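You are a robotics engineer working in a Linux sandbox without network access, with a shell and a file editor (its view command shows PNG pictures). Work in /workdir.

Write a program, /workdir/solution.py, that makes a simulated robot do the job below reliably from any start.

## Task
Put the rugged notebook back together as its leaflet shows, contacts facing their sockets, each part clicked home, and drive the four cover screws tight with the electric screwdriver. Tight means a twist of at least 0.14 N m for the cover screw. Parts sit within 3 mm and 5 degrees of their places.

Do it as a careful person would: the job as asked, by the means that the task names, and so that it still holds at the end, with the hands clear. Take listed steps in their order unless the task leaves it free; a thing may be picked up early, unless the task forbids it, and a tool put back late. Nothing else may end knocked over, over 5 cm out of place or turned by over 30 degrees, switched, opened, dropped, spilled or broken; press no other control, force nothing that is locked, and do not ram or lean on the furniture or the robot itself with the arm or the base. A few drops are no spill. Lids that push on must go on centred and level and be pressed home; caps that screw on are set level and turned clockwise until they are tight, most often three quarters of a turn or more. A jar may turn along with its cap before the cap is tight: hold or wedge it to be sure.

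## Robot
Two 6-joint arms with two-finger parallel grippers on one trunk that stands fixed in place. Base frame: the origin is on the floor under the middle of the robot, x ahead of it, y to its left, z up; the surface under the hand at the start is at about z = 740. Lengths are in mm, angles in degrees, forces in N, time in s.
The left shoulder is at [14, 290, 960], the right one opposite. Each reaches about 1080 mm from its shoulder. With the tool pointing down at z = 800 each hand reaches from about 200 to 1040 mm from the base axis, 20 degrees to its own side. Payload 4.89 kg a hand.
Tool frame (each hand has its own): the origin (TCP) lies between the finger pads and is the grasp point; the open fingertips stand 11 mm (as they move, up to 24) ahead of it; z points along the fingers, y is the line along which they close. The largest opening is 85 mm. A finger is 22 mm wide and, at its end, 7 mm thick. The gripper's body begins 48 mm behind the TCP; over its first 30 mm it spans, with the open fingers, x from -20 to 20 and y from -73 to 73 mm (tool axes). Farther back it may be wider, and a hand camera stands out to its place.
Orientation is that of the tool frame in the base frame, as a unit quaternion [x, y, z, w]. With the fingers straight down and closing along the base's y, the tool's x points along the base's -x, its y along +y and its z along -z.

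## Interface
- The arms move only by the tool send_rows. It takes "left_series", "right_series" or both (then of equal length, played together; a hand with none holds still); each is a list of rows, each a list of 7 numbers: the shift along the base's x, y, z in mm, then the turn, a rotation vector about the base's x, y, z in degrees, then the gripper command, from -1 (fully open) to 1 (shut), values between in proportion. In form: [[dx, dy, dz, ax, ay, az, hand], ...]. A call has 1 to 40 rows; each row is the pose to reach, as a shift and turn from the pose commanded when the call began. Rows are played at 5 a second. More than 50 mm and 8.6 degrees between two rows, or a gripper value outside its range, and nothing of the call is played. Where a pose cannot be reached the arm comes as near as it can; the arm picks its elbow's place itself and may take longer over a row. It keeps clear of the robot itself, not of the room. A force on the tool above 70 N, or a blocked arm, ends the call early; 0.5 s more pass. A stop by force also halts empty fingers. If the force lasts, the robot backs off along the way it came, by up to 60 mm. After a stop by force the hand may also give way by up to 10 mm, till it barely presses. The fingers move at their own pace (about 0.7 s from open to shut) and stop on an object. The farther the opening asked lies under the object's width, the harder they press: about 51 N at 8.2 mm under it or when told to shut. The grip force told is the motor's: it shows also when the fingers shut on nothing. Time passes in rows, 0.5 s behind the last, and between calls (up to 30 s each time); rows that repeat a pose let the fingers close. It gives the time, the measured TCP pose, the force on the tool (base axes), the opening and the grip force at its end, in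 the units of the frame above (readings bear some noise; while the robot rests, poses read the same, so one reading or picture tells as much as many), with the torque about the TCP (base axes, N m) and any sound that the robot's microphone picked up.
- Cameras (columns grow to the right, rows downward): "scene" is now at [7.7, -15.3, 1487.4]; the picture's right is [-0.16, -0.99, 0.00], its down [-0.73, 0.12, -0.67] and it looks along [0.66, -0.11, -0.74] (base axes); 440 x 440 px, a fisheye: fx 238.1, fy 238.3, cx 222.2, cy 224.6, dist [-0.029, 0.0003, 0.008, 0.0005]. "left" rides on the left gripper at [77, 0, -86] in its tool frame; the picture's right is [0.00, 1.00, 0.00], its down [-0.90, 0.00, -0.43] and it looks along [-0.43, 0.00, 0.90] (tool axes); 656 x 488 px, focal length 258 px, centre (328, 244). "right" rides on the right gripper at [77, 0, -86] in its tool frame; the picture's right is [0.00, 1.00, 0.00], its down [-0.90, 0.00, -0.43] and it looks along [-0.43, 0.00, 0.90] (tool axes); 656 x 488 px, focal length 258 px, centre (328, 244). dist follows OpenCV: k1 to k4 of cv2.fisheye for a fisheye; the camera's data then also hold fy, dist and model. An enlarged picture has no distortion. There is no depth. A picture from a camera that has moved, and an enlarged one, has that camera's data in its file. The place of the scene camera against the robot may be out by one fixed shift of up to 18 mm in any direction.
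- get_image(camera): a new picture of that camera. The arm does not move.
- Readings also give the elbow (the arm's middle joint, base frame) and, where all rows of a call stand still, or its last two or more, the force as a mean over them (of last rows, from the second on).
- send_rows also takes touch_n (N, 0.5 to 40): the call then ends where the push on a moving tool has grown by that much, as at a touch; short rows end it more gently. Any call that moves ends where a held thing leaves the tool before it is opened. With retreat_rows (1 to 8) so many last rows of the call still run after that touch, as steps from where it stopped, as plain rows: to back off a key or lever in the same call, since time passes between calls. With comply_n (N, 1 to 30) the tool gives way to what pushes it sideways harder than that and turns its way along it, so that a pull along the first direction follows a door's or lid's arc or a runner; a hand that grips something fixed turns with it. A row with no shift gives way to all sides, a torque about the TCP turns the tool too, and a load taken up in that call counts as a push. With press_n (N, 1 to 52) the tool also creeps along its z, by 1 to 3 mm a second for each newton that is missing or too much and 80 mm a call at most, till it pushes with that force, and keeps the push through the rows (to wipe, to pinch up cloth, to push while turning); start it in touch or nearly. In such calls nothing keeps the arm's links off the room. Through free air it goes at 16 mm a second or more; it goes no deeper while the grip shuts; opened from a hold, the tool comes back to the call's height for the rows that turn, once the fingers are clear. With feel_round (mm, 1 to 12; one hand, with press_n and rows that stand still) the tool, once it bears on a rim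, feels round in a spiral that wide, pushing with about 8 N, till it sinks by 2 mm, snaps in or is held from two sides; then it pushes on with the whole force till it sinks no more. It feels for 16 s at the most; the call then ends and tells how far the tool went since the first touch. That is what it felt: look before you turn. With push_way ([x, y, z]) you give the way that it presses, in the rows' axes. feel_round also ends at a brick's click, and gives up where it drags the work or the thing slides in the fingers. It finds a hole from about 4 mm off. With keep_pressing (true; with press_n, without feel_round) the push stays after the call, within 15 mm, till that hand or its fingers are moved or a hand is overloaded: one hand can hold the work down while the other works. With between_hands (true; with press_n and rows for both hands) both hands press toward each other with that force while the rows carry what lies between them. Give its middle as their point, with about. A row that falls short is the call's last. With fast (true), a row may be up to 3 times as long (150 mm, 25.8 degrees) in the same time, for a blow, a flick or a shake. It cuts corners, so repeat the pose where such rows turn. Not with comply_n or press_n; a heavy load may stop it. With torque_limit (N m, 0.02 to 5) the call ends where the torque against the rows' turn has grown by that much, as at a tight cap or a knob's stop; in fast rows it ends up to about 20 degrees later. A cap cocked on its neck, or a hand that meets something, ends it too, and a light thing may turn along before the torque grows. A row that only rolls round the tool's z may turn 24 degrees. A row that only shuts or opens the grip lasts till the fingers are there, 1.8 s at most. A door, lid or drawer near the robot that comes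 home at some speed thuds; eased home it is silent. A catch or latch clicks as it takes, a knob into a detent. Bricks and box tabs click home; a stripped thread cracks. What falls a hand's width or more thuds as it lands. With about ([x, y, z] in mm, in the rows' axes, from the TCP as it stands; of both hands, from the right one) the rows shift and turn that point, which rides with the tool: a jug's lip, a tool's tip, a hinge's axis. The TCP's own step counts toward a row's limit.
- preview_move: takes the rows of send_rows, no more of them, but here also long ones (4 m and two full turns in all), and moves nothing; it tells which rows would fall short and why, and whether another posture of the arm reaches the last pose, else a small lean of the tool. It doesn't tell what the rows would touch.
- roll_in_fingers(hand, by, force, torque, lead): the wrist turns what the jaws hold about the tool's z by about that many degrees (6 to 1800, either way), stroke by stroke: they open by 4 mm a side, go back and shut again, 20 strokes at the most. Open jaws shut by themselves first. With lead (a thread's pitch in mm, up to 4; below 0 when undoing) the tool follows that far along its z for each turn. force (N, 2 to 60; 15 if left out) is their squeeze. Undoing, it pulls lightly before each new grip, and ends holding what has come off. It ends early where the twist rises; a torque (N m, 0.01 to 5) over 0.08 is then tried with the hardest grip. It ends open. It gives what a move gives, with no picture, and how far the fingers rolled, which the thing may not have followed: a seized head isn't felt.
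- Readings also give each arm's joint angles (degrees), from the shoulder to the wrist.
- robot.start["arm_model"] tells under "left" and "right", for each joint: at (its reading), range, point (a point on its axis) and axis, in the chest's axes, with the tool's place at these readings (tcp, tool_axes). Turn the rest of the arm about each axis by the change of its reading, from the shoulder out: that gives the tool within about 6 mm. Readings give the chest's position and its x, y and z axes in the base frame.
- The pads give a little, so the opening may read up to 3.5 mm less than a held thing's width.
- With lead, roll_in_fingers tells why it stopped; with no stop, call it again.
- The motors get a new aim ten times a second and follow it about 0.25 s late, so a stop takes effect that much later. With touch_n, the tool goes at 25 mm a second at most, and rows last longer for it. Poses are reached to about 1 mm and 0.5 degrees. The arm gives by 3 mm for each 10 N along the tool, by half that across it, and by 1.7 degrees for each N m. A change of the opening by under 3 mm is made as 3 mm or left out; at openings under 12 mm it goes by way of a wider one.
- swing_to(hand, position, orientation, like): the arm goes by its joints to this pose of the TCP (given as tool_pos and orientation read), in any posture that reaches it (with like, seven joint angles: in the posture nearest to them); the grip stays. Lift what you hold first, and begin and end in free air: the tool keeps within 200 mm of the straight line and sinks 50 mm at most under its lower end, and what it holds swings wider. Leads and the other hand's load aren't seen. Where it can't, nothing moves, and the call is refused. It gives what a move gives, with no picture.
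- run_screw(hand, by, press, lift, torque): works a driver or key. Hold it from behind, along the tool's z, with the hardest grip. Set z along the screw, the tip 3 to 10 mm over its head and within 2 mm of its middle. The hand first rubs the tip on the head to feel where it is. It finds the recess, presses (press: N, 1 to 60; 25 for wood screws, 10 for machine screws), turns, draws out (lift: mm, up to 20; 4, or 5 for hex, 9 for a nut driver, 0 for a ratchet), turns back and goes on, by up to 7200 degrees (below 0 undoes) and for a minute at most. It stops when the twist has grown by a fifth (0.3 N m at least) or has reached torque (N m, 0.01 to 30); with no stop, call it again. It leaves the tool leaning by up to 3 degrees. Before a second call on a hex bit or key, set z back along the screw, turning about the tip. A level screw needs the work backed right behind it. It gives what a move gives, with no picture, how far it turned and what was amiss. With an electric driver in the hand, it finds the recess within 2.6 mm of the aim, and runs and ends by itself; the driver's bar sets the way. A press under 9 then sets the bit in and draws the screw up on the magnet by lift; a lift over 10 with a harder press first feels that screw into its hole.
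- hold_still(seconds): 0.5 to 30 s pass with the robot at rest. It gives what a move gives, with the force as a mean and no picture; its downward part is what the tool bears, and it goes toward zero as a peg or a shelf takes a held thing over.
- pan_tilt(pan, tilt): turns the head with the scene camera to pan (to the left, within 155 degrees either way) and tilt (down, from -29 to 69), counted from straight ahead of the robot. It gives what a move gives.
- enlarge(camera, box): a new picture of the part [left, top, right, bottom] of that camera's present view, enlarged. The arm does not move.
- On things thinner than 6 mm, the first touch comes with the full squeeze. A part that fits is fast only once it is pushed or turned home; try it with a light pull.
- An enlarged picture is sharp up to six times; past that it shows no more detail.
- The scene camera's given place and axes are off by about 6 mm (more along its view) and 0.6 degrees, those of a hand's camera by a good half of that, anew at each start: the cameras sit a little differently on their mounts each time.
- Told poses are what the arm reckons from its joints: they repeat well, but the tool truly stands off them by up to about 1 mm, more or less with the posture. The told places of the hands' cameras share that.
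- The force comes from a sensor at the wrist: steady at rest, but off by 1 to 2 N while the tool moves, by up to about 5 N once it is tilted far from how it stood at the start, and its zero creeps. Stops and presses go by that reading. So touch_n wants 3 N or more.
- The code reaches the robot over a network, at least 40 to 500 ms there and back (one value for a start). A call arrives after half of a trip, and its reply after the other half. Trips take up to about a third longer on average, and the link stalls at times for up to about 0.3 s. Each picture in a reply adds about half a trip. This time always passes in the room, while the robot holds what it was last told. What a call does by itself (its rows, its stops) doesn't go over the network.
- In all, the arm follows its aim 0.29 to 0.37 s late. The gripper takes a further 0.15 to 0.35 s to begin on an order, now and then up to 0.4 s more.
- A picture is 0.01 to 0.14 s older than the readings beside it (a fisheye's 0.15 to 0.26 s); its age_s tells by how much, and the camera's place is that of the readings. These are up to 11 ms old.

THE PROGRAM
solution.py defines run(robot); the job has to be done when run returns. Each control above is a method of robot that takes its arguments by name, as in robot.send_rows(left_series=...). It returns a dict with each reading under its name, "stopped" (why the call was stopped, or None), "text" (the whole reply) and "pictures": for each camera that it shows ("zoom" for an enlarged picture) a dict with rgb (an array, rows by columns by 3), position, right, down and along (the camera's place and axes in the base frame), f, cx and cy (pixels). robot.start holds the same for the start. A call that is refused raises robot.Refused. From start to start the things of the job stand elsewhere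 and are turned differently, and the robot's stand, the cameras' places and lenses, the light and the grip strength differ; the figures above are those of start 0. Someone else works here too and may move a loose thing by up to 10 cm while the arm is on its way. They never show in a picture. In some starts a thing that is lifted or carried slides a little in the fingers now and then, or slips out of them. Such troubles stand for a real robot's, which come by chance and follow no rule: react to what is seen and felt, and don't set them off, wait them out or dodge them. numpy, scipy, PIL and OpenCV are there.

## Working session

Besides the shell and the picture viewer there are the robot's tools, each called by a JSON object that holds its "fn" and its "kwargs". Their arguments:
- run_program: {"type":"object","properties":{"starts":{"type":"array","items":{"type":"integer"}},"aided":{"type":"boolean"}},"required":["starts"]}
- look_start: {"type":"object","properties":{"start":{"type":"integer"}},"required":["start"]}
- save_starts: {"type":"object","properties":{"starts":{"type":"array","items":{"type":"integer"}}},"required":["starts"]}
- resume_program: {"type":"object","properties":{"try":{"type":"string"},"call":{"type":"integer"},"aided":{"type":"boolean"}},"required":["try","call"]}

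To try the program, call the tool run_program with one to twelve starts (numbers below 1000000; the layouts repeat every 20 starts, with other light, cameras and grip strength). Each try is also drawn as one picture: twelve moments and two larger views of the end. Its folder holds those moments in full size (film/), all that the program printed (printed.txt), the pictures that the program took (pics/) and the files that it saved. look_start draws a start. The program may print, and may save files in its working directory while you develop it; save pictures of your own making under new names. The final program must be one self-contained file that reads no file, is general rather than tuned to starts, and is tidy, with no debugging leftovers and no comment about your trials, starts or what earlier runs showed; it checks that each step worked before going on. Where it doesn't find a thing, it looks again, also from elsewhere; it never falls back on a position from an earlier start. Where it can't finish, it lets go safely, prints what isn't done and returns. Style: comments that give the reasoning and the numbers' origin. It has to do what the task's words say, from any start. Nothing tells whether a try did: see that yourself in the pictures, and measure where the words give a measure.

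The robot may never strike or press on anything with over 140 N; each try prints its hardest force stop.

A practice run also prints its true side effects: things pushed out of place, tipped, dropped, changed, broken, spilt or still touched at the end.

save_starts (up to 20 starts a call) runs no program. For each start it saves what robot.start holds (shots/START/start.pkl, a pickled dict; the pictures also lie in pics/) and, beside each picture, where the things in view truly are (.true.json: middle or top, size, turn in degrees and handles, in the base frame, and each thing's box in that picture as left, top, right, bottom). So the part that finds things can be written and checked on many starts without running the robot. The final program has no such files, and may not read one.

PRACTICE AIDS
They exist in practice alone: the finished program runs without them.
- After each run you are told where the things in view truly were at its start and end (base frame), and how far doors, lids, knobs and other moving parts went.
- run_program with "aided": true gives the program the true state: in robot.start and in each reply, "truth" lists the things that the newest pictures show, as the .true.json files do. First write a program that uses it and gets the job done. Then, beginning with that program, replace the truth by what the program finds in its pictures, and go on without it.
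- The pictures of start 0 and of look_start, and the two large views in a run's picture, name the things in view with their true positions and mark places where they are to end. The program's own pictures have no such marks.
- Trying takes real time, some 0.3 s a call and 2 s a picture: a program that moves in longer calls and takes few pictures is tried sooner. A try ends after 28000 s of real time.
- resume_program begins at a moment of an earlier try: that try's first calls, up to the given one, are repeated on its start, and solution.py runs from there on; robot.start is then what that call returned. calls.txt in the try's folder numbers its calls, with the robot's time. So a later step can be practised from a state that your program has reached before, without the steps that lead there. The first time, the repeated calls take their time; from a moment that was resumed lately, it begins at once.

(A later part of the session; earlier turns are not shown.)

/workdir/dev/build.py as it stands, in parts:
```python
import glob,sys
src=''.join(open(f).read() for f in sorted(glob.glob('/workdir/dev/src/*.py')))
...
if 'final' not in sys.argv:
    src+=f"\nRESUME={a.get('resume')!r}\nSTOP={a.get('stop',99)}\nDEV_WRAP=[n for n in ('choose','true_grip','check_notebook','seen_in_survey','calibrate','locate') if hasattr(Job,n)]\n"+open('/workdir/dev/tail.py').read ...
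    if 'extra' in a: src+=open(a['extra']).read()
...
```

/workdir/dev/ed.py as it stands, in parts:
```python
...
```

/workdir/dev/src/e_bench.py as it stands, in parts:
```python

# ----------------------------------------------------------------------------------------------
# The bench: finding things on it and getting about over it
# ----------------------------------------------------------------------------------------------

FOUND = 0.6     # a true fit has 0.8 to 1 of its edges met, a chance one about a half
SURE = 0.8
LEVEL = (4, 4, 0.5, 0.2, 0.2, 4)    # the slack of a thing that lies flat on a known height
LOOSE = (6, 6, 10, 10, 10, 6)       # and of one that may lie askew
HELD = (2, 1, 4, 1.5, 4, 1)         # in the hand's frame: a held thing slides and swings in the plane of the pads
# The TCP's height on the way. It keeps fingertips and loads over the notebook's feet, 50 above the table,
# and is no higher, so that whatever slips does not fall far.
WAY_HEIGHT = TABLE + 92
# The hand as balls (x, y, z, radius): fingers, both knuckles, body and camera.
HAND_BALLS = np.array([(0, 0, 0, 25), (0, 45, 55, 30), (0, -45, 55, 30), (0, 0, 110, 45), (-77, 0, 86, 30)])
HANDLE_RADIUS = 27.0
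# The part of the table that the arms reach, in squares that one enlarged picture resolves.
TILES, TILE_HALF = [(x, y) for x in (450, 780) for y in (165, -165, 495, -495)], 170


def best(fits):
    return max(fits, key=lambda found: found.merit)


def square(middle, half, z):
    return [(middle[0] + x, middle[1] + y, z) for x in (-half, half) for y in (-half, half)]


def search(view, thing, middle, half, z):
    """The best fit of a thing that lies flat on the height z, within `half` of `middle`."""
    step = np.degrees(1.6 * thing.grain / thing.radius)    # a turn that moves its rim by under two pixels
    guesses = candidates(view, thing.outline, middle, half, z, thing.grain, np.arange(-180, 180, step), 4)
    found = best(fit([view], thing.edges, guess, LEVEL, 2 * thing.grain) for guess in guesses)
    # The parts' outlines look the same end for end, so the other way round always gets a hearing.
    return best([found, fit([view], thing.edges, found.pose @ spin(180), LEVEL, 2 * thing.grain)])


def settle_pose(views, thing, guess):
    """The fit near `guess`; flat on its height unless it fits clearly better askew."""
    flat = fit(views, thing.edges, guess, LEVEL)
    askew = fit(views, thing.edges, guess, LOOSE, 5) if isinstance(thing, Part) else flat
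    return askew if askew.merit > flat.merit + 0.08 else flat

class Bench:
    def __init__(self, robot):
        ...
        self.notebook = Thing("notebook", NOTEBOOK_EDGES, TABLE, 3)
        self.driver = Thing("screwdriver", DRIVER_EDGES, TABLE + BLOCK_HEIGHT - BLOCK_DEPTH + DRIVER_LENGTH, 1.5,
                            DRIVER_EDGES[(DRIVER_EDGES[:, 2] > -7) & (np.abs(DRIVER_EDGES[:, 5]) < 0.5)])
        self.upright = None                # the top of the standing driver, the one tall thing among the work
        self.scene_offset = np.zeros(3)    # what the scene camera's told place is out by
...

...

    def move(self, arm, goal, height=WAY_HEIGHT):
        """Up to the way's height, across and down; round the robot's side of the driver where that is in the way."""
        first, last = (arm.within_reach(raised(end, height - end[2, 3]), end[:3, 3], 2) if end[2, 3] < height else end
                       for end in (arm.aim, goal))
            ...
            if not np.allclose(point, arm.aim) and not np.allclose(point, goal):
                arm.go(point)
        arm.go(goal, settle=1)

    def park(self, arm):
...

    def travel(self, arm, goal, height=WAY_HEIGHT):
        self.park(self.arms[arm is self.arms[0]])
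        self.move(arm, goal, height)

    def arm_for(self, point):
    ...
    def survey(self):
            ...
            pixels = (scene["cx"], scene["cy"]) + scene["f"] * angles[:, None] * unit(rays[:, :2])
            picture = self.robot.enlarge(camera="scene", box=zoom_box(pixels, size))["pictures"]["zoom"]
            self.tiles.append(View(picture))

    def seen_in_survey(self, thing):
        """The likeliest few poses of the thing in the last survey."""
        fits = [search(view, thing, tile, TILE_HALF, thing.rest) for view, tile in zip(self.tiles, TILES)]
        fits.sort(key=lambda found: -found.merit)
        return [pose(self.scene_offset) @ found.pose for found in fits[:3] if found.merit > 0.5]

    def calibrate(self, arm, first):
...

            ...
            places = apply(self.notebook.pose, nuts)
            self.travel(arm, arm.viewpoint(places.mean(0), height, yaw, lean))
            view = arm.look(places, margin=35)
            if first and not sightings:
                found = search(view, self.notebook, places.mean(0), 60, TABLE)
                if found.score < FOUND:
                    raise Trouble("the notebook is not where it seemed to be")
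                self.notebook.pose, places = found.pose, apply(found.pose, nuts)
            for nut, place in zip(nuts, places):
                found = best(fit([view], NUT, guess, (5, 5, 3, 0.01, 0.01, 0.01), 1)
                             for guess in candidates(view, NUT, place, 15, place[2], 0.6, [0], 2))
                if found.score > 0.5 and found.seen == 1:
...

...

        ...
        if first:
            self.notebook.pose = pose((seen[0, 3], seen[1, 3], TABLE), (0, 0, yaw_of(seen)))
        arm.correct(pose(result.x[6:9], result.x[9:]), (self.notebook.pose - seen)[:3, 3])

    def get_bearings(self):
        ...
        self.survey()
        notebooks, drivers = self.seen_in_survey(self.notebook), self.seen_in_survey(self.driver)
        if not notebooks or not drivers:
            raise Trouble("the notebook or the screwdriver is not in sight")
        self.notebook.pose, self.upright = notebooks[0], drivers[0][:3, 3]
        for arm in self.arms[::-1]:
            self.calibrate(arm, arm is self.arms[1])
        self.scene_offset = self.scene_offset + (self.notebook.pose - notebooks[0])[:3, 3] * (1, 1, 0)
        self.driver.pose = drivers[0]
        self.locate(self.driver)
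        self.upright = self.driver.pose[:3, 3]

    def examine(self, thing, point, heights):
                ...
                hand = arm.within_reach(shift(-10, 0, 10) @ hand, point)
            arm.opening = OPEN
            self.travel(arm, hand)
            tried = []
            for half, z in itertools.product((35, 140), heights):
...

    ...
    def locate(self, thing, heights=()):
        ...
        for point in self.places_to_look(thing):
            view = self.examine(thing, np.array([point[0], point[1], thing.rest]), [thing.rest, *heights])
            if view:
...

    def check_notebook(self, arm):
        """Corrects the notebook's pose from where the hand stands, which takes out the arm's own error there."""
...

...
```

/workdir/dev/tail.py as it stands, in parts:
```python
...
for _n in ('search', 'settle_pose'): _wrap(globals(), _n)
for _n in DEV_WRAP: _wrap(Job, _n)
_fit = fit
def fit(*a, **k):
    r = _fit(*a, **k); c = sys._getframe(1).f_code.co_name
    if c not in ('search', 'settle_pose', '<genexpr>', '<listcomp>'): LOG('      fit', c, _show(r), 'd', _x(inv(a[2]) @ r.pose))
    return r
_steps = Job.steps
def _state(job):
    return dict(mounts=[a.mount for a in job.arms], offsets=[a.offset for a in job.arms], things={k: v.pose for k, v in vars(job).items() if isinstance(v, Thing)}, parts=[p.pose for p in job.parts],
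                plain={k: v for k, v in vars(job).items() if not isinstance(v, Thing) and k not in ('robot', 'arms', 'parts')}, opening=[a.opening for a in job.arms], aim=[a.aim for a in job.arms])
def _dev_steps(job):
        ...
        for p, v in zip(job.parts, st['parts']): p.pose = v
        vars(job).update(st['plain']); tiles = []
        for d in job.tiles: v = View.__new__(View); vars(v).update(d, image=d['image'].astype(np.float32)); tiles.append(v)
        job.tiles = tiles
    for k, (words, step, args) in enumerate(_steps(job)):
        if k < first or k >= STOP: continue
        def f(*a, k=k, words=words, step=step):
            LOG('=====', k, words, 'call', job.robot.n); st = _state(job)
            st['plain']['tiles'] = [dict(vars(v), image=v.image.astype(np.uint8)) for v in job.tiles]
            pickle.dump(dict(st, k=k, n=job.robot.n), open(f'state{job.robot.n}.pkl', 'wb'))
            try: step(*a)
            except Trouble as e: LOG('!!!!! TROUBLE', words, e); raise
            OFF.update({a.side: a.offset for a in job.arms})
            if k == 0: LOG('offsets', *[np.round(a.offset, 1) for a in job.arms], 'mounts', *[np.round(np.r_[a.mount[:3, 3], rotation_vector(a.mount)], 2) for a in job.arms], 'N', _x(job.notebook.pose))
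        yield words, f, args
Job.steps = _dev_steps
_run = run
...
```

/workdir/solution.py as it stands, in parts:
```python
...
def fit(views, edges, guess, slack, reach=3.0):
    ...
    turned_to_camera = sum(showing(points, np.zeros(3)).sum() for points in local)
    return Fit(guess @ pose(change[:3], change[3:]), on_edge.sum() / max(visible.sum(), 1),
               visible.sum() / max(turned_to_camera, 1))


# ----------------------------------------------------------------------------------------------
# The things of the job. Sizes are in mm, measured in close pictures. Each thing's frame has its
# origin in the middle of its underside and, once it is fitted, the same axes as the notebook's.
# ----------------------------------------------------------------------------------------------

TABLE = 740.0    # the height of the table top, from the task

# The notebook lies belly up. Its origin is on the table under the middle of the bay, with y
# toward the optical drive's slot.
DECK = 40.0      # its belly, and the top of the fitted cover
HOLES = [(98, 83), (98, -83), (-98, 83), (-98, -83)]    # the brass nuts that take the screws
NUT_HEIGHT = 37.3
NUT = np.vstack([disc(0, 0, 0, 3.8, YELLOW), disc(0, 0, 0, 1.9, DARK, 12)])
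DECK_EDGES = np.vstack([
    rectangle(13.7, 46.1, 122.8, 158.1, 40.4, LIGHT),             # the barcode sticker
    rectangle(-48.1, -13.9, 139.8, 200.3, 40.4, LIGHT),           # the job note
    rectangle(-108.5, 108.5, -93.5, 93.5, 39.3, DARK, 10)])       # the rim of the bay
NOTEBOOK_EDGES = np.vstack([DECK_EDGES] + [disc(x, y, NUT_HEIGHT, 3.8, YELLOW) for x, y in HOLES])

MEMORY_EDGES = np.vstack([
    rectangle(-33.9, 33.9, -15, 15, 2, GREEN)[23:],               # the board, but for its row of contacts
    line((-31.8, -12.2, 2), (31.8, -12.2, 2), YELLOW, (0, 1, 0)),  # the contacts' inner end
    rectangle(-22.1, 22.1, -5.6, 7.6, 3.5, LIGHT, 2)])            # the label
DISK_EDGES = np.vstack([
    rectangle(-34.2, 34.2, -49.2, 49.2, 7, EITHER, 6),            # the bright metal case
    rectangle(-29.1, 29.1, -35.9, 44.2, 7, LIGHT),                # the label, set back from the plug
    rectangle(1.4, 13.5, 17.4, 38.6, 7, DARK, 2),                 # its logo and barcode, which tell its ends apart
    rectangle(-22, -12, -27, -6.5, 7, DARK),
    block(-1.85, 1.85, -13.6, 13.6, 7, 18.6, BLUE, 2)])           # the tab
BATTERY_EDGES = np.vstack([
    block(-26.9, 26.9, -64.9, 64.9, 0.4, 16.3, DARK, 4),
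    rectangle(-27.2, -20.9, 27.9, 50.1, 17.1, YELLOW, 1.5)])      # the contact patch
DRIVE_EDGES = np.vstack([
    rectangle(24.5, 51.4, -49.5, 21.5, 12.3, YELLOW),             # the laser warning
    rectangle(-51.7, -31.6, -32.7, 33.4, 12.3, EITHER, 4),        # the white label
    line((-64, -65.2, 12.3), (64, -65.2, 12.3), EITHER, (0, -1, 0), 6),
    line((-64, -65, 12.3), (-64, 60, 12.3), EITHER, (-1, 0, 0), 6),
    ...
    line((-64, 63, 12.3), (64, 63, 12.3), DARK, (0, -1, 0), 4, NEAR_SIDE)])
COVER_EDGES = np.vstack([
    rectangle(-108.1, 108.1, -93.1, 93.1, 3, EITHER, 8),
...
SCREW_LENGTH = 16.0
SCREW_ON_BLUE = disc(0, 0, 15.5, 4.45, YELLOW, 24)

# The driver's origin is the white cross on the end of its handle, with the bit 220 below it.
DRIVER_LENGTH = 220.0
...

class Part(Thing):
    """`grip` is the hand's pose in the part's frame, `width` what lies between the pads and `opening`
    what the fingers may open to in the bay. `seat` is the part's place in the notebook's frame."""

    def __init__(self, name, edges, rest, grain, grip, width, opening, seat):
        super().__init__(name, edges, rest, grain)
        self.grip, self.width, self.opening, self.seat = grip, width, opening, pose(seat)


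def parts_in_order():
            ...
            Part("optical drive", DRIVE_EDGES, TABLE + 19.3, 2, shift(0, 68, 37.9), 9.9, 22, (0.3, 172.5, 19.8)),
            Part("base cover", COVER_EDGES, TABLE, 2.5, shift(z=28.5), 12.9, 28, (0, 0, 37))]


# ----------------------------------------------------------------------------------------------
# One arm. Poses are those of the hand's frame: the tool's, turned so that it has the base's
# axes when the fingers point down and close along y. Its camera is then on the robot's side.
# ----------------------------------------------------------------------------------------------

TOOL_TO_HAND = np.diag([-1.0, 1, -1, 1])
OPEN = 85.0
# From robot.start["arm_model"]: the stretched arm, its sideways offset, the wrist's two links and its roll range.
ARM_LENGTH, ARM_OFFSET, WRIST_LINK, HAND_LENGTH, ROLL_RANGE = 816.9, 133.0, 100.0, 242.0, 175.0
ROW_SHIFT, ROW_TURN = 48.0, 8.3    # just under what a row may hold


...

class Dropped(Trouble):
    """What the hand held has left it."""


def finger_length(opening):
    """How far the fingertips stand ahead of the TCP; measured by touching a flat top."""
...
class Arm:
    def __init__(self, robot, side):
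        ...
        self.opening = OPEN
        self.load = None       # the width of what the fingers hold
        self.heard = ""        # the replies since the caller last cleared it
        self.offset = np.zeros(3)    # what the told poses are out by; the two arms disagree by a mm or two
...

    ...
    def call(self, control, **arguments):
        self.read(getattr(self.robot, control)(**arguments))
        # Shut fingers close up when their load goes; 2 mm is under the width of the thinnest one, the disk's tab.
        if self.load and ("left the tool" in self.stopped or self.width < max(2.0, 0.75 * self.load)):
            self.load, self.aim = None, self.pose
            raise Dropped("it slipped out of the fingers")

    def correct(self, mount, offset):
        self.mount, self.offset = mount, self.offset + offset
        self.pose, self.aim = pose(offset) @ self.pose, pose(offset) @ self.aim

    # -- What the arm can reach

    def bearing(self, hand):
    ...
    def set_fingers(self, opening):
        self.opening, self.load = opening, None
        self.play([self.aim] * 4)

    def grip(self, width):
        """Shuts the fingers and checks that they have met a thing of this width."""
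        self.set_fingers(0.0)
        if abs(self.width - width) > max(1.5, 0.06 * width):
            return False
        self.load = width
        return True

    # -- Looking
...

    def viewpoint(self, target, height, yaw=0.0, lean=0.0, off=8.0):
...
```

View /tmp/m.png

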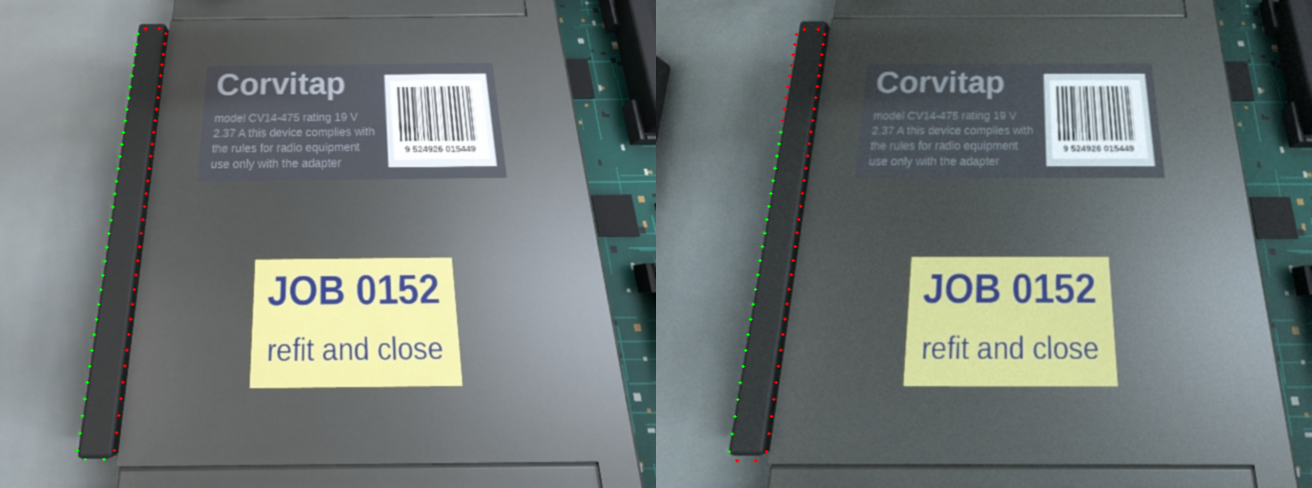

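```bash
cd /workdir; cp -r dev/src dev/src_031; cat > /tmp/e.py <<'E'
exec(open('/workdir/dev/ed.py').read())
sub('c',
'''COVER_EDGES = np.vstack([''','''BEZEL_EDGES = line((-64, 72.5, 22.3), (64, 72.5, 22.3), DARK, (0, 1, 0), 4)    # all that shows of the fitted drive
COVER_EDGES = np.vstack([''',
'''for x, y in HOLES])

STAND''','''for x, y in HOLES])
CLOSED_NOTEBOOK_EDGES = np.vstack([DECK_EDGES, placed(COVER_EDGES, shift(z=DECK - 3))])
COVER_HOLE = disc(0, 0, 0, 3.1, DARK)

STAND''',
'''SCREW_ON_BLUE = disc(0, 0, 15.5, 4.45, YELLOW, 24)
''','''SCREW_ON_BLUE = disc(0, 0, 15.5, 4.45, YELLOW, 24)
SCREW_HEAD = disc(0, 0, 0, 4.45, EITHER, 24)
''',
'''class Part(Thing):
    """`grip` is the hand's pose in the part's frame, `width` what lies between the pads and `opening`
    what the fingers may open to in the bay. `seat` is the part's place in the notebook's frame."""

    def __init__(self, name, edges, rest, grain, grip, width, opening, seat):
        super().__init__(name, edges, rest, grain)
        self.grip, self.width, self.opening, self.seat = grip, width, opening, pose(seat)
''','''class Piece(Thing):
    """A thing to be picked up. `grip` is the hand's pose in its frame, `width` what lies between the
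    pads and `opening` what the fingers have room to open to."""

    def __init__(self, name, edges, rest, grain, grip, width, opening, outline=None):
        super().__init__(name, edges, rest, grain, outline)
        self.grip, self.width, self.opening = grip, width, opening


class Part(Piece):
    """A part of the notebook; `seat` is its place in the notebook's frame."""

    def __init__(self, name, edges, rest, grain, grip, width, opening, seat):
        super().__init__(name, edges, rest, grain, grip, width, opening)
        self.seat = pose(seat)
''',
'''(0, 0, 37))]
''','''(0, 0, 37))]


def cover_screw():
    """Gripped with the fingertips 1 mm over the stand and the head between the pads' ends."""
    return Piece("screw", SCREW_ON_BLUE, TABLE + 4, 0.5, shift(z=31.2), 8.7, 20)


def screwdriver():
    """Gripped high enough for the hand's camera to see the cross under the palm."""
    top_face = DRIVER_EDGES[(DRIVER_EDGES[:, 2] > -7) & (np.abs(DRIVER_EDGES[:, 5]) < 0.5)]
    return Piece("screwdriver", DRIVER_EDGES, TABLE + BLOCK_HEIGHT - BLOCK_DEPTH + DRIVER_LENGTH, 1.5,
                 shift(z=-26), 42.2, 70, top_face)
''')
sub('d',
'''class Dropped(Trouble):
    """What the hand held has left it."""


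''','',
'''        self.load = None       # the width of what the fingers hold
''','''        self.load = None       # the piece that the fingers hold
        self.grip = None       # the hand's pose in that piece's frame
        self.origin = None     # the hand's pose when it took the piece
''',
'''        self.read(getattr(self.robot, control)(**arguments))
        # Shut fingers close up when their load goes; 2 mm is under the width of the thinnest one, the disk's tab.
        if self.load and ("left the tool" in self.stopped or self.width < max(2.0, 0.75 * self.load)):
            self.load, self.aim = None, self.pose
            raise Dropped("it slipped out of the fingers")
''','''        self.read(getattr(self.robot, control)(**arguments))
        # Shut fingers close up when their load goes; 2 mm is under the width of the thinnest one, the disk's tab.
        if self.load and ("left the tool" in self.stopped or self.width < max(2.0, 0.75 * self.load.width)):
            lost, self.aim = self.load, self.pose
            self.give_up_load()
            raise Trouble(f"the {lost.name} slipped out of the fingers")

    def give_up_load(self):
        """Notes where the load was last, which is where a search for it will begin."""
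        if self.load:
            self.load.pose, self.load = self.pose @ inv(self.grip), None
''',
'''        self.opening, self.load = opening, None
        self.play([self.aim] * 4)

    def grip(self, width):
        """Shuts the fingers and checks that they have met a thing of this width."""
        self.set_fingers(0.0)
        if abs(self.width - width) > max(1.5, 0.06 * width):
            return False
        self.load = width
        return True
''','''        self.give_up_load()
        self.opening = opening
        self.play([self.aim] * 4)

    def grasp(self, piece, grip):
        """Comes down round the piece, shuts the fingers and checks that they have met a thing of its width."""
        hand = piece.pose @ grip
        if self.feel(hand @ shift(z=15), hand):
            if (inv(hand) @ self.pose)[2, 3] > 6:
                raise Trouble(f"the fingers came down on something beside the {piece.name}")
            # Fingertips that meet the top that the piece lies on need room to grow longer as they shut.
            self.go(self.pose @ shift(z=finger_length(piece.width) - finger_length(piece.opening) + 0.6))
        self.set_fingers(0.0)
        if abs(self.width - piece.width) > max(1.5, 0.06 * piece.width):
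            self.set_fingers(piece.opening)
            raise Trouble(f"the fingers did not close on the {piece.name}")
        self.load, self.origin, self.heard = piece, self.pose, ""
        self.grip = inv(piece.pose) @ self.pose
        self.grip[:3, 3] -= self.grip[:3, 1] * ((self.grip[:3, 3] - grip[:3, 3]) @ self.grip[:3, 1])    # the pads centre it
''',
'''    def viewpoint(self''','''    def clear_of_fingers(self, edges):
        """Those edge points, given in the hand's frame, that the gripping fingers do not hide from the camera."""
        eye, hidden = self.camera[:3, 3], False
        for x in (-12, 0, 12):
            share = (x - eye[0]) / np.maximum(edges[:, :1] - eye[0], 1e-3)
            _, y, z = (eye + share * (edges[:, :3] - eye)).T
            up, out = z + finger_length(self.load.width), np.abs(y) - self.load.width / 2
            hidden = hidden | (share[:, 0] < 1.02) & (up > -1) & (out > -1) & (out < 16 + up / 2)
        return edges[~hidden]

    def see_grip(self):
        """Corrects the grip by what the camera shows, since things slide in the fingers.

        Returns the share of the load's edges that were met.
        """
        edges = placed(self.load.edges, inv(self.grip))
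        view = self.look(apply(self.pose, edges[:, :3]), margin=20)
        edges, fits = self.clear_of_fingers(edges), []
        for along, slide, swing in itertools.product((0, 6, -6), (0, 4, 8), (0, 5, -5)):
            fits.append(fit([view], edges, self.pose @ pose((along, 0, -slide), (0, swing, 0)), HELD))
            if fits[-1].score > SURE:
                break
        found = best(fits)
        self.grip = self.grip @ inv(found.pose) @ self.pose
        return found.score

    def viewpoint(self''')
sub('b','''    return Fit(guess @ pose(change[:3], change[3:]), on_edge.sum() / max(visible.sum(), 1),
               visible.sum() / max(turned_to_camera, 1))
''','''    return Fit(guess @ pose(change[:3], change[3:]), on_edge.sum() / max(visible.sum(), 1),
               visible.sum() / max(turned_to_camera, 1))


FOUND, SURE = 0.6, 0.8    # a true fit has 0.8 to 1 of its edges met, a chance one about a half
LEVEL = (4, 4, 0.5, 0.2, 0.2, 4)    # the slack of a thing that lies flat on a known height
AFLOAT = (4, 4, 8, 0.5, 0.5, 4)     # of such a thing to a camera that is not yet calibrated
ASKEW = (6, 6, 10, 10, 10, 6)       # of one that may lean on something
HELD = (2, 1, 4, 1.5, 4, 1)         # in the hand's frame: a held thing slides and swings in the plane of the pads
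SPOT = (1.5, 1.5, 0.2, 0.01, 0.01, 0.01)    # of a small round mark on a known height


def best(fits):
    return max(fits, key=lambda found: found.merit)


def square(middle, half, z):
    return [(middle[0] + x, middle[1] + y, z) for x in (-half, half) for y in (-half, half)]


def search(view, thing, middle, half, z, slack=LEVEL, yaws=(-180, 180)):
    """The best fit of a thing that lies flat on the height z, within `half` of `middle`."""
    step = np.degrees(1.6 * thing.grain / thing.radius)    # a turn that moves its rim by under two pixels
    guesses = candidates(view, thing.outline, middle, half, z, thing.grain, np.arange(*yaws, step), 4)
    found = best(fit([view], thing.edges, guess, slack, 2 * thing.grain) for guess in guesses)
    if np.ptp(yaws) < 360:
        return found
    # The outlines look the same end for end, so the other way round always gets a hearing.
    return best([found, fit([view], thing.edges, found.pose @ spin(180), slack, 2 * thing.grain)])


def settle_pose(views, thing, guess):
    """The fit near `guess`; flat on its height unless it fits clearly better leaning."""
    flat = fit(views, thing.edges, guess, LEVEL)
    if not isinstance(thing, Part):
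        return flat
    leans = [(0, 0)] + [(x, y) for x in (-9, 0, 9) for y in (-9, 0, 9) if (x or y) and flat.merit < SURE]
    askew = best(fit(views, thing.edges, guess @ pose(turn=(*lean, 0)), ASKEW, 5) for lean in leans)
    return askew if askew.merit > flat.merit + 0.08 else flat
''')
s=open('/workdir/dev/src/e_bench.py').read()
a=s.index('FOUND = 0.6'); b=s.index("# The TCP's height on the way")
s=s[:a]+s[b:]
a=s.index('def best(fits)'); b=s.index('class Bench')
s=s[:a]+'''def flat_on_table(frame):
    return pose((frame[0, 3], frame[1, 3], TABLE), (0, 0, yaw_of(frame)))


def gap(first, second, radius):
    """How far a point on the rim of a thing moves from one of its poses to the other, at the most."""
    between = inv(first) @ second
    return norm(between[:3, 3]) + radius * np.radians(norm(rotation_vector(between)))


'''+s[b:]
s=s[:s.index('    def check_notebook')]+'''    def find_notebook(self):
        """Looks for the notebook anew. The calibrated pose is the finer one, and is kept if it still holds."""
        known = self.notebook.pose
        self.locate(self.notebook)
        seen = flat_on_table(self.notebook.pose)
        self.notebook.pose = known if gap(known, seen, 100) < 2.5 else seen

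    def see_notebook(self, arm):
        """The notebook's pose as seen from where the hand stands, which takes out the arm's own error there.

        If it has been moved, its new pose is noted and None is returned. The fingers and their load
        may hide up to two thirds of its edges, so it is the better fit that counts, not the score.
        """
        known, yaw = self.notebook.pose, yaw_of(self.notebook.pose)
        view = arm.look(apply(known, self.notebook.edges[:, :3]), margin=25)
        here = fit([view], self.notebook.edges, known, (0.5, 0.5, 0.1, 0.02, 0.02, 0.1), 1.5)
        there = search(view, self.notebook, known[:3, 3], 110, TABLE, yaws=(yaw - 15, yaw + 15))
        if max(here.merit, there.merit) < 0.25:
            raise Trouble("the notebook is no longer where it was")
        if there.merit < here.merit + 0.06 or gap(known, there.pose, 100) < 2.5:
            return here.pose
        self.notebook.pose = flat_on_table(there.pose)
        return None
'''
open('/workdir/dev/src/e_bench.py','w').write(s)
sub('e',
'''        self.driver = Thing("screwdriver", DRIVER_EDGES, TABLE + BLOCK_HEIGHT - BLOCK_DEPTH + DRIVER_LENGTH, 1.5,
                            DRIVER_EDGES[(DRIVER_EDGES[:, 2] > -7) & (np.abs(DRIVER_EDGES[:, 5]) < 0.5)])
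''','''        self.driver = screwdriver()
''',
'''            picture = self.robot.enlarge(camera="scene", box=zoom_box(pixels, size))["pictures"]["zoom"]
            self.tiles.append(View(picture))

    def seen_in_survey(self, thing):
        """The likeliest few poses of the thing in the last survey."""
        fits = [search(view, thing, tile, TILE_HALF, thing.rest) for view, tile in zip(self.tiles, TILES)]
        fits.sort(key=lambda found: -found.merit)
        return [pose(self.scene_offset) @ found.pose for found in fits[:3] if found.merit > 0.5]
''','''            self.tiles.append(self.robot.enlarge(camera="scene", box=zoom_box(pixels, size))["pictures"]["zoom"])

    def seen_in_survey(self, thing, slack=LEVEL):
        """The likeliest few poses of the thing in the last survey."""
        fits = [search(View(picture, offset=self.scene_offset), thing, tile, TILE_HALF, thing.rest, slack)
                for picture, tile in zip(self.tiles, TILES)]
        fits.sort(key=lambda found: -found.merit)
        return [found.pose for found in fits[:3] if found.merit > 0.45]
''',
'''            view = arm.look(places, margin=35)
            if first and not sightings:
                found = search(view, self.notebook, places.mean(0), 60, TABLE)
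                if found.score < FOUND:
                    raise Trouble("the notebook is not where it seemed to be")
                self.notebook.pose, places = found.pose, apply(found.pose, nuts)
''','''            if first and not sightings:
                view = arm.look(apply(self.notebook.pose, NOTEBOOK_EDGES[:, :3]), margin=45)
                found = search(view, self.notebook, places.mean(0), 60, TABLE, AFLOAT)
                if found.merit < FOUND:
                    raise Trouble("the notebook is not where it seemed to be")
                self.notebook.pose, places = flat_on_table(found.pose), apply(found.pose, nuts)
            view = arm.look(places, margin=35)
''',
'''pose((seen[0, 3], seen[1, 3], TABLE), (0, 0, yaw_of(seen)))''','flat_on_table(seen)',
'''        notebooks, drivers = self.seen_in_survey(self.notebook), self.seen_in_survey(self.driver)
        if not notebooks or not drivers:
            raise Trouble("the notebook or the screwdriver is not in sight")
        self.notebook.pose, self.upright = notebooks[0], drivers[0][:3, 3]
        for arm in self.arms[::-1]:
            self.calibrate(arm, arm is self.arms[1])
        self.scene_offset = self.scene_offset + (self.notebook.pose - notebooks[0])[:3, 3] * (1, 1, 0)
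        self.driver.pose = drivers[0]
''','''        notebooks, drivers = (self.seen_in_survey(thing, AFLOAT) for thing in (self.notebook, self.driver))
        if not notebooks or not drivers:
            raise Trouble("the notebook or the screwdriver is not in sight")
        self.notebook.pose = flat_on_table(notebooks[0])
        self.upright = np.array([*drivers[0][:2, 3], self.driver.rest])
        for arm in self.arms[::-1]:
            self.calibrate(arm, arm is self.arms[1])
        error = (self.notebook.pose - notebooks[0])[:3, 3]
        self.scene_offset, self.driver.pose = self.scene_offset + error, pose(error) @ drivers[0]
''',
'''[thing.rest, *heights])''','''sorted({thing.rest, *heights}, key=lambda z: z != thing.rest))''')

open('/workdir/dev/src/f_job.py','w').write('''

# ----------------------------------------------------------------------------------------------
# The job
# ----------------------------------------------------------------------------------------------

TRIES = 8
RIM = -99.0          # the middle of the bay's rim on the side away from the slot, in the notebook's frame
SCREW_SET = 33.4     # the height in that frame at which a screw's tip meets its thread
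HEAD_LOOSE, HEAD_TIGHT = 48.0, 44.0    # and those of its head's top before and after driving


class Job(Bench):
    def __init__(self, robot):
        super().__init__(robot)
        self.parts = parts_in_order()
        self.screw = cover_screw()
        self.stand = Thing("screw stand", STAND_EDGES, TABLE, 2)
        self.block = Thing("tool block", BLOCK_EDGES, TABLE, 2)
        self.tight = []

    def steps(self):
        """The job's steps in their order, each with the words for it."""
        yield "finding the notebook and the screwdriver", self.get_bearings, ()
        for part in self.parts:
            yield f"fitting the {part.name}", self.slide_in if part.edges is DRIVE_EDGES else self.lay_in, (part,)
        for number, hole in enumerate(HOLES, 1):
            yield f"setting screw {number} in its hole", self.set_screw, (hole,)
        yield "driving the screws and putting the screwdriver back", self.drive_screws, ()

    # -- The parts

    def pick(self, part):
        """Finds the part and grips it; returns the arm."""
        seat = self.notebook.pose @ part.seat
        overview = self.locate(part, (TABLE, seat[2, 3], TABLE + 28, TABLE + DECK))
        arm, grip = self.choose(part.grip, [part.pose, seat])
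        arm.opening = part.opening
        self.travel(arm, arm.within_reach(raised(part.pose @ grip, 45), part.pose[:3, 3], 2))
        # A last look, in case it was moved meanwhile; with the first one it gives the pose in depth too.
        view = arm.look(apply(part.pose, part.edges[:, :3]), margin=15)
        found = settle_pose([overview, view], part, part.pose)
        if fit([view], part.edges, found.pose, np.full(6, 0.3), 1).score < 0.4:
            raise Trouble(f"the {part.name} no longer lies where it was seen")
        part.pose = found.pose
        arm.grasp(part, grip)
        return arm

    def click_home(self, arm, **options):
        """Presses ever harder until the catch is heard; catches take up to 45 N."""
        for force in (25, 38, 52):
            if "snap" not in arm.heard:
                arm.press(force, **options)
        return "snap" in arm.heard

    def check_seated(self, arm, part, edges):
        """Looks at the part from above; it has to lie within the task's 3 mm and 5 degrees of its place."""
        self.travel(arm, arm.viewpoint(apply(self.notebook.pose, part.seat[:3, 3]), 230))
        self.see_notebook(arm)
        seat = self.notebook.pose @ part.seat
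        found = fit([arm.look(apply(seat, part.edges[:, :3]), margin=15)], edges, seat, (2, 2, 1, 1, 1, 2))
        if found.score < 0.5 or gap(seat, found.pose, 0) > 3 or norm(rotation_vector(inv(seat) @ found.pose)) > 5:
            raise Trouble(f"the {part.name} does not lie in its place")

    def lower_into_seat(self, arm, part):
        for _ in range(4):
            hand = self.notebook.pose @ part.seat @ arm.grip
            self.travel(arm, raised(hand, max(WAY_HEIGHT - hand[2, 3], 20)))
            if arm.see_grip() < 0.5:
                raise Trouble(f"the {part.name} sits askew in the fingers")
            notebook = self.see_notebook(arm)
            if notebook is None:
                continue
            hand = notebook @ part.seat @ arm.grip
            arm.feel(raised(hand, 14), raised(hand, -4))
            # A light push that gives way sideways lets the guides' bevels centre it.
            arm.press(12, comply_n=2)
            if arm.pose[2, 3] - hand[2, 3] < 3:
                return
            arm.back_off()
        raise Trouble(f"the {part.name} does not go down into its place")

    def lay_in(self, part):
        """Lowers a part into the bay and presses it home."""
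        arm = self.pick(part)
        if part.edges is COVER_EDGES:    # turning on the way would swing a corner into the tool block
            self.move(arm, moved_to(self.notebook.pose @ arm.grip, (*arm.aim[:2, 3], WAY_HEIGHT)))
        self.lower_into_seat(arm, part)
        clicked, hand = self.click_home(arm, comply_n=3), self.notebook.pose @ part.seat @ arm.grip
        arm.set_fingers(min(part.opening, part.width + 10))
        arm.back_off()
        if not clicked:
            # A grip may slide under the push; fingertips cannot. They go astride a tab or handle, else shut.
            arm.opening = part.opening if part.width < 20 else 0.0
            arm.go(raised(hand, 35), settle=3)
            arm.feel(raised(hand, 25), raised(hand, -6))
            clicked = self.click_home(arm)
            arm.back_off()
        self.check_seated(arm, part, part.edges)
        if not clicked:
            raise Trouble(f"the {part.name} did not click")
        if part.edges is COVER_EDGES:
            self.notebook.edges = self.notebook.outline = CLOSED_NOTEBOOK_EDGES

    def out_of_slot(self, part):
        """How far the drive stands out of its place, if it lies in line with the slot."""
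        if part.pose is not None:
            x, y, z = (inv(self.notebook.pose @ part.seat) @ part.pose)[:3, 3]
            if abs(x) < 5 and abs(z) < 10 and y > -5:
                return y
        return np.inf

    def enter_slot(self, part):
        """Slides the drive in by its bezel. It stops 22 mm short, while a finger has room behind the bezel."""
        arm, seat = self.pick(part), self.notebook.pose @ part.seat
        out = self.out_of_slot(part)
        if out > 127:    # its nose is outside the slot: square it up 10 mm before that, clear of its foam pad
            out = 138
            ready = seat @ shift(0, out, 8) @ arm.grip
            arm.go(raised(arm.aim, max(8, ready[2, 3] - arm.aim[2, 3])), step=10)
            arm.go(ready, step=15, settle=1)
        if arm.see_grip() < 0.5:
            raise Trouble(f"the {part.name} sits askew in the fingers")
        if arm.feel(seat @ shift(y=out) @ arm.grip, seat @ shift(y=22) @ arm.grip, force=10, step=4):
            arm.go(seat @ shift(y=138) @ arm.grip, step=8)
            raise Trouble(f"the {part.name} caught in the slot")
        arm.set_fingers(part.opening)
        arm.go(raised(arm.aim, 33))

    def slide_in(self, part):
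        """Puts the drive into its slot and pushes it home with the shut fingers."""
        if self.out_of_slot(part) > 95:    # any deeper, the slot carries it
            self.enter_slot(part)
        seat, inward = self.notebook.pose @ part.seat, -self.notebook.pose[:3, 1]
        arm, helper = self.arms if inward[1] < 0 else self.arms[::-1]
        # The bezel's face is at y = 73 and the shut fingers are 12 thick there; x = -6 keeps them off the eject button.
        home = seat @ shift(-6, 73 + 12, 28.5)
        arm.opening = helper.opening = 0.0
        self.travel(arm, home @ shift(0, self.out_of_slot(part) + 15, 44))
        arm.go(raised(arm.aim, -44), step=15)
        # The notebook slides at about 25 N, less than the catch may take, so the other hand holds it down.
        rim = self.notebook.pose @ shift(0, RIM, DECK + finger_length(0))
        self.move(helper, raised(rim, 20))
        helper.feel(raised(rim, 6), raised(rim, -6))
        helper.press(35, keep_pressing=True)
        arm.heard = ""
        arm.feel(arm.aim, home @ shift(y=-6), force=10, step=3)
        clicked = self.click_home(arm, push_way=inward.tolist())
        part.pose = seat @ shift(y=max(0, (inv(home) @ arm.pose)[1, 3]))
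        arm.back_off(-inward)
        helper.back_off()
        self.check_seated(arm, part, BEZEL_EDGES)
        if not clicked:
            raise Trouble(f"the {part.name} did not click")

    # -- The screws

    def screw_in_hole(self, arm, hole, height):
        """Whether a screw's head shows at that height over the hole."""
        head = self.notebook.pose @ shift(*hole, height)
        found = fit([arm.look(square(head[:3, 3], 12, head[2, 3]))], SCREW_HEAD, head, SPOT, 1.5)
        return found.score > FOUND

    def take_screw(self):
        """Takes a screw from the stand by its head; returns the arm."""
        view = self.locate(self.stand)
        found = best(fit([view], SCREW_ON_BLUE, pose(apply(self.stand.pose, each)), SPOT, 1.5) for each in STAND_HOLES)
        if found.score < FOUND:
            raise Trouble("there is no screw on the stand")
        arm, grip = self.choose(self.screw.grip, [found.pose], (0, 90, -90))
        arm.opening = self.screw.opening
        self.travel(arm, arm.within_reach(raised(found.pose @ grip, 35), found.position, 2))
        found = fit([arm.look(square(found.position, 12, TABLE + SCREW_LENGTH))], SCREW_ON_BLUE, found.pose, SPOT, 1.5)
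        if found.score < 0.5:
            raise Trouble("the screw no longer stands where it was seen")
        self.screw.pose = pose(found.position, (0, 0, yaw_of(grip)))    # it is round: let its frame face the hand's way
        arm.grasp(self.screw, spin(-yaw_of(grip)) @ grip)
        arm.go(raised(arm.aim, 16), step=6)
        return arm

    def set_screw(self, hole):
        """Stands a screw in the hole, with the fingers, since the bit is not magnetic."""
        arm = self.take_screw()
        hand = self.notebook.pose @ shift(*hole, SCREW_SET) @ arm.grip
        self.travel(arm, raised(hand, WAY_HEIGHT - hand[2, 3]))
        mouth = self.notebook.pose @ shift(*hole, DECK)
        found = fit([arm.look(square(mouth[:3, 3], 12, mouth[2, 3]))], COVER_HOLE, mouth, SPOT, 2.5)
        if found.score < 0.7:
            raise Trouble("the screw's hole does not show")
        hand = found.pose @ shift(z=SCREW_SET - DECK) @ arm.grip
        arm.feel(raised(hand, 12), raised(hand, -4), force=3, step=1)
        if abs(arm.pose[2, 3] - hand[2, 3]) > 1.8:
            arm.press(8, feel_round=4)
        arm.set_fingers(self.screw.opening)
        arm.back_off()
        if not self.screw_in_hole(arm, hole, HEAD_LOOSE):
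            raise Trouble("the screw does not stand in its hole")

    # -- The screwdriver

    def way_out(self, arm, mouth, yaw):
        """The hand's poses from the driver standing in its block to its tip 16 mm over it.

        At the end of the arm's reach the driver tips a little about the hole's mouth, as the loose fit allows.
        """
        standing = pose(mouth, (0, 0, yaw)) @ shift(z=DRIVER_LENGTH - BLOCK_DEPTH)
        return [arm.within_reach(standing @ shift(z=lift) @ arm.grip, mouth, 1) for lift in np.arange(0, BLOCK_DEPTH + 17, 4)]

    def take_driver(self):
        driver = self.driver
        overview = self.locate(driver)
        self.upright = None
        arm, grip = self.choose(driver.grip, [driver.pose], (0, 90, 180, 270))
        self.upright = driver.pose[:3, 3]
        arm.opening = driver.opening
        self.travel(arm, arm.within_reach(raised(driver.pose @ grip, 60), self.upright, 2), self.upright[2] + 34)
        view = arm.look(apply(driver.pose, DRIVER_EDGES[:, :3]), margin=15)
        found = fit([overview, view], DRIVER_EDGES, driver.pose, (3, 3, 0.5, 1, 1, 3))
        if found.score < FOUND:
            raise Trouble("the screwdriver no longer stands where it was seen")
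        driver.pose, mouth = found.pose, apply(found.pose, (0, 0, BLOCK_DEPTH - DRIVER_LENGTH))
        self.block.pose = pose((*mouth[:2], TABLE), (0, 0, yaw_of(found.pose)))
        arm.grasp(driver, grip)
        self.upright = None
        arm.see_grip()
        if not arm.play(self.way_out(arm, mouth, yaw_of(found.pose))):
            raise Trouble("the screwdriver sticks in its block")
        return arm

    def over(self, arm, place, height):
        """The hand's pose that holds the driver upright, its tip `height` over `place`, its camera toward the robot."""
        return pose(place, (0, 0, -yaw_of(arm.grip))) @ shift(z=DRIVER_LENGTH + height) @ arm.grip

    def drive_screws(self):
        arm = self.take_driver()
        for hole in HOLES:
            for _ in range(3):
                if hole in self.tight:
                    break
                head = apply(self.notebook.pose, (*hole, HEAD_LOOSE))
                self.move(arm, arm.within_reach(self.over(arm, head, 35), head, 2))
                arm.see_grip()
                arm.go(self.over(arm, head, 6), step=15, settle=2)
                arm.call("run_screw", hand=arm.side, by=7200, press=12, lift=4)
                tip = apply(arm.pose @ inv(arm.grip), (0, 0, -DRIVER_LENGTH))
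                if "twist has grown" in arm.stopped and tip[2] < TABLE + HEAD_TIGHT:
                    self.tight.append(hole)
                arm.aim = arm.pose
                arm.back_off()
        self.put_driver_back(arm)
        if len(self.tight) < len(HOLES):
            raise Trouble("a screw is not tight")

    def put_driver_back(self, arm):
        mouth, yaw = apply(self.block.pose, (0, 0, BLOCK_HEIGHT)), yaw_of(self.block.pose)
        aside = mouth + (-60, arm.sign * 90, 0)
        self.move(arm, arm.within_reach(self.over(arm, aside, 16), aside, 2))
        view = arm.look(square(mouth, 110, mouth[2]))
        found = search(view, self.block, mouth, 40, TABLE)
        if found.merit > 0.5:
            mouth = fit([view], BLOCK_HOLE, found.pose @ shift(z=BLOCK_HEIGHT), SPOT).position
        arm.go(self.way_out(arm, mouth, yaw)[-1], settle=1)
        arm.see_grip()
        way = self.way_out(arm, mouth, yaw)[::-1]
        arm.go(way[0], settle=1)
        arm.play(way, touch_n=6)
        if arm.pose[2, 3] - way[-1][2, 3] > 8:
            raise Trouble("the screwdriver does not go into its block")
        arm.set_fingers(self.driver.opening)
        arm.go(arm.within_reach(raised(arm.aim, 60), arm.aim[:3, 3], 2))
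        self.upright = self.driver.pose[:3, 3]

    # -- After trouble

    def put_back(self):
        """Sets down whatever a hand still holds where it was taken from."""
        for arm in self.arms:
            piece = arm.load
            if piece is self.driver:
                self.put_driver_back(arm)
            elif piece:
                self.move(arm, raised(arm.origin, 25))
                arm.feel(arm.aim, raised(arm.origin, -3), force=6)
                arm.set_fingers(piece.opening)

    def attempt(self, words, step, arguments):
        """Tries a step until it has worked. A new try starts with empty hands and a fresh look at the notebook."""
        for number in range(TRIES):
            try:
                if number and step != self.get_bearings:
                    self.put_back()
                    self.find_notebook()
                step(*arguments)
                return True
            except (Trouble, self.robot.Refused) as trouble:
                print(f"Trouble in {words}: {trouble}.")
        return False

    def withdraw(self):
        """Leaves the hands empty and clear of the work."""
        for action, arguments in [(self.put_back, ())] + [(self.park, (arm,)) for arm in self.arms]:
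            try:
                action(*arguments)
            except (Trouble, self.robot.Refused) as trouble:
                print(f"Trouble in withdrawing: {trouble}.")


def run(robot):
    job = Job(robot)
    left_to_do = list(itertools.dropwhile(lambda step: job.attempt(*step), job.steps()))
    job.withdraw()
    print(f"Not done: {'; '.join(step[0] for step in left_to_do)}." if left_to_do else "The notebook is back together.")
''')
sub('/workdir/dev/build.py',"'true_grip','check_notebook'","'see_notebook','screw_in_hole'")
sub('/workdir/dev/tail.py',
'''for _n in DEV_WRAP: _wrap(Job, _n)
''','''for _n in DEV_WRAP: _wrap(Job, _n)
_sg = Arm.see_grip
def _see_grip(a):
    g = a.grip; r = _sg(a); LOG('    true_grip', a.side, a.load.name, '->', _show(a.grip), f's{r:.2f} d', _x(inv(a.grip) @ g)); return r
Arm.see_grip = _see_grip
def print(*a, _p=print, **k):
    _p(*a, **k)
    if not k: _p('!!!!!', *a, file=_L)
''',
"'<genexpr>', '<listcomp>')","'<genexpr>', '<listcomp>', 'see_grip')",
'''vars(job).update(st['plain']); tiles = []
        for d in job.tiles: v = View.__new__(View); vars(v).update(d, image=d['image'].astype(np.float32)); tiles.append(v)
        job.tiles = tiles
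''','''vars(job).update(st['plain'])
        if first > 5: job.notebook.edges = job.notebook.outline = CLOSED_NOTEBOOK_EDGES
''',
'''            st['plain']['tiles'] = [dict(vars(v), image=v.image.astype(np.uint8)) for v in job.tiles]
''','',
'''            try: step(*a)
            except Trouble as e: LOG('!!!!! TROUBLE', words, e); raise
''','''            step(*a)
''',
'''        yield words, f, args
''','''        if k == 0: job.get_bearings = f
        yield words, f, args
''',
"if not isinstance(v, Thing) and k not in ('robot', 'arms', 'parts')","if not isinstance(v, Thing) and k not in ('robot', 'arms', 'parts', 'get_bearings')")
E
python3 /tmp/e.py && python3 dev/build.py && python3 -m pyflakes solution.py 2>&1 | head
```

```text
1308 lines
python3.13: No module named pyflakes
```

```bash
cd /workdir; cat > /tmp/e.py <<'E'
exec(open('/workdir/dev/ed.py').read())
sub('e',
'''    def move(self, arm, goal, height=WAY_HEIGHT):
        """Up to the way's height, across and down; round the robot's side of the driver where that is in the way."""
''','''    def move(self, arm, goal, opening=None, height=WAY_HEIGHT):
        """Up to the way's height, across and down; round the robot's side of the driver where that is in the way.

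        The fingers go to the new `opening` only once they are up.
        """
''',
'''                arm.go(point)
''','''                arm.go(point)
            arm.opening = arm.opening if opening is None else opening
''',
'''    def travel(self, arm, goal, height=WAY_HEIGHT):
        self.park(self.arms[arm is self.arms[0]])
        self.move(arm, goal, height)
''','''    def travel(self, arm, goal, opening=None, height=WAY_HEIGHT):
        self.park(self.arms[arm is self.arms[0]])
        self.move(arm, goal, opening, height)
''',
'''            arm.opening = OPEN
            self.travel(arm, hand)
''','''            self.travel(arm, hand, OPEN)
''',
'self.travel(arm, arm.viewpoint(places.mean(0), height, yaw, lean))','self.travel(arm, arm.viewpoint(places.mean(0), height, yaw, lean), OPEN)')
sub('f',
'''        arm.opening = part.opening
        self.travel(arm, arm.within_reach(raised(part.pose @ grip, 45), part.pose[:3, 3], 2))
''','''        self.travel(arm, arm.within_reach(raised(part.pose @ grip, 45), part.pose[:3, 3], 2), part.opening)
''',
'''        arm.opening = helper.opening = 0.0
        self.travel(arm, home @ shift(0, self.out_of_slot(part) + 15, 44))
''','''        self.travel(arm, home @ shift(0, self.out_of_slot(part) + 15, 44), 0.0)
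        arm.set_fingers(0.0)
''',
'self.move(helper, raised(rim, 20))','self.move(helper, raised(rim, 20), 0.0)',
'''        arm.opening = self.screw.opening
        self.travel(arm, arm.within_reach(raised(found.pose @ grip, 35), found.position, 2))
''','''        self.travel(arm, arm.within_reach(raised(found.pose @ grip, 35), found.position, 2), self.screw.opening)
''',
'''        arm.opening = driver.opening
        self.travel(arm, arm.within_reach(raised(driver.pose @ grip, 60), self.upright, 2), self.upright[2] + 34)
''','''        above = arm.within_reach(raised(driver.pose @ grip, 60), self.upright, 2)
        self.travel(arm, above, driver.opening, above[2, 3])
''',
"arm.viewpoint(apply(self.notebook.pose, part.seat[:3, 3]), 230))","arm.viewpoint(apply(self.notebook.pose, part.seat[:3, 3]), 230), OPEN)")
E
python3 /tmp/e.py && python3 dev/build.py
```

```text
1309 lines
```

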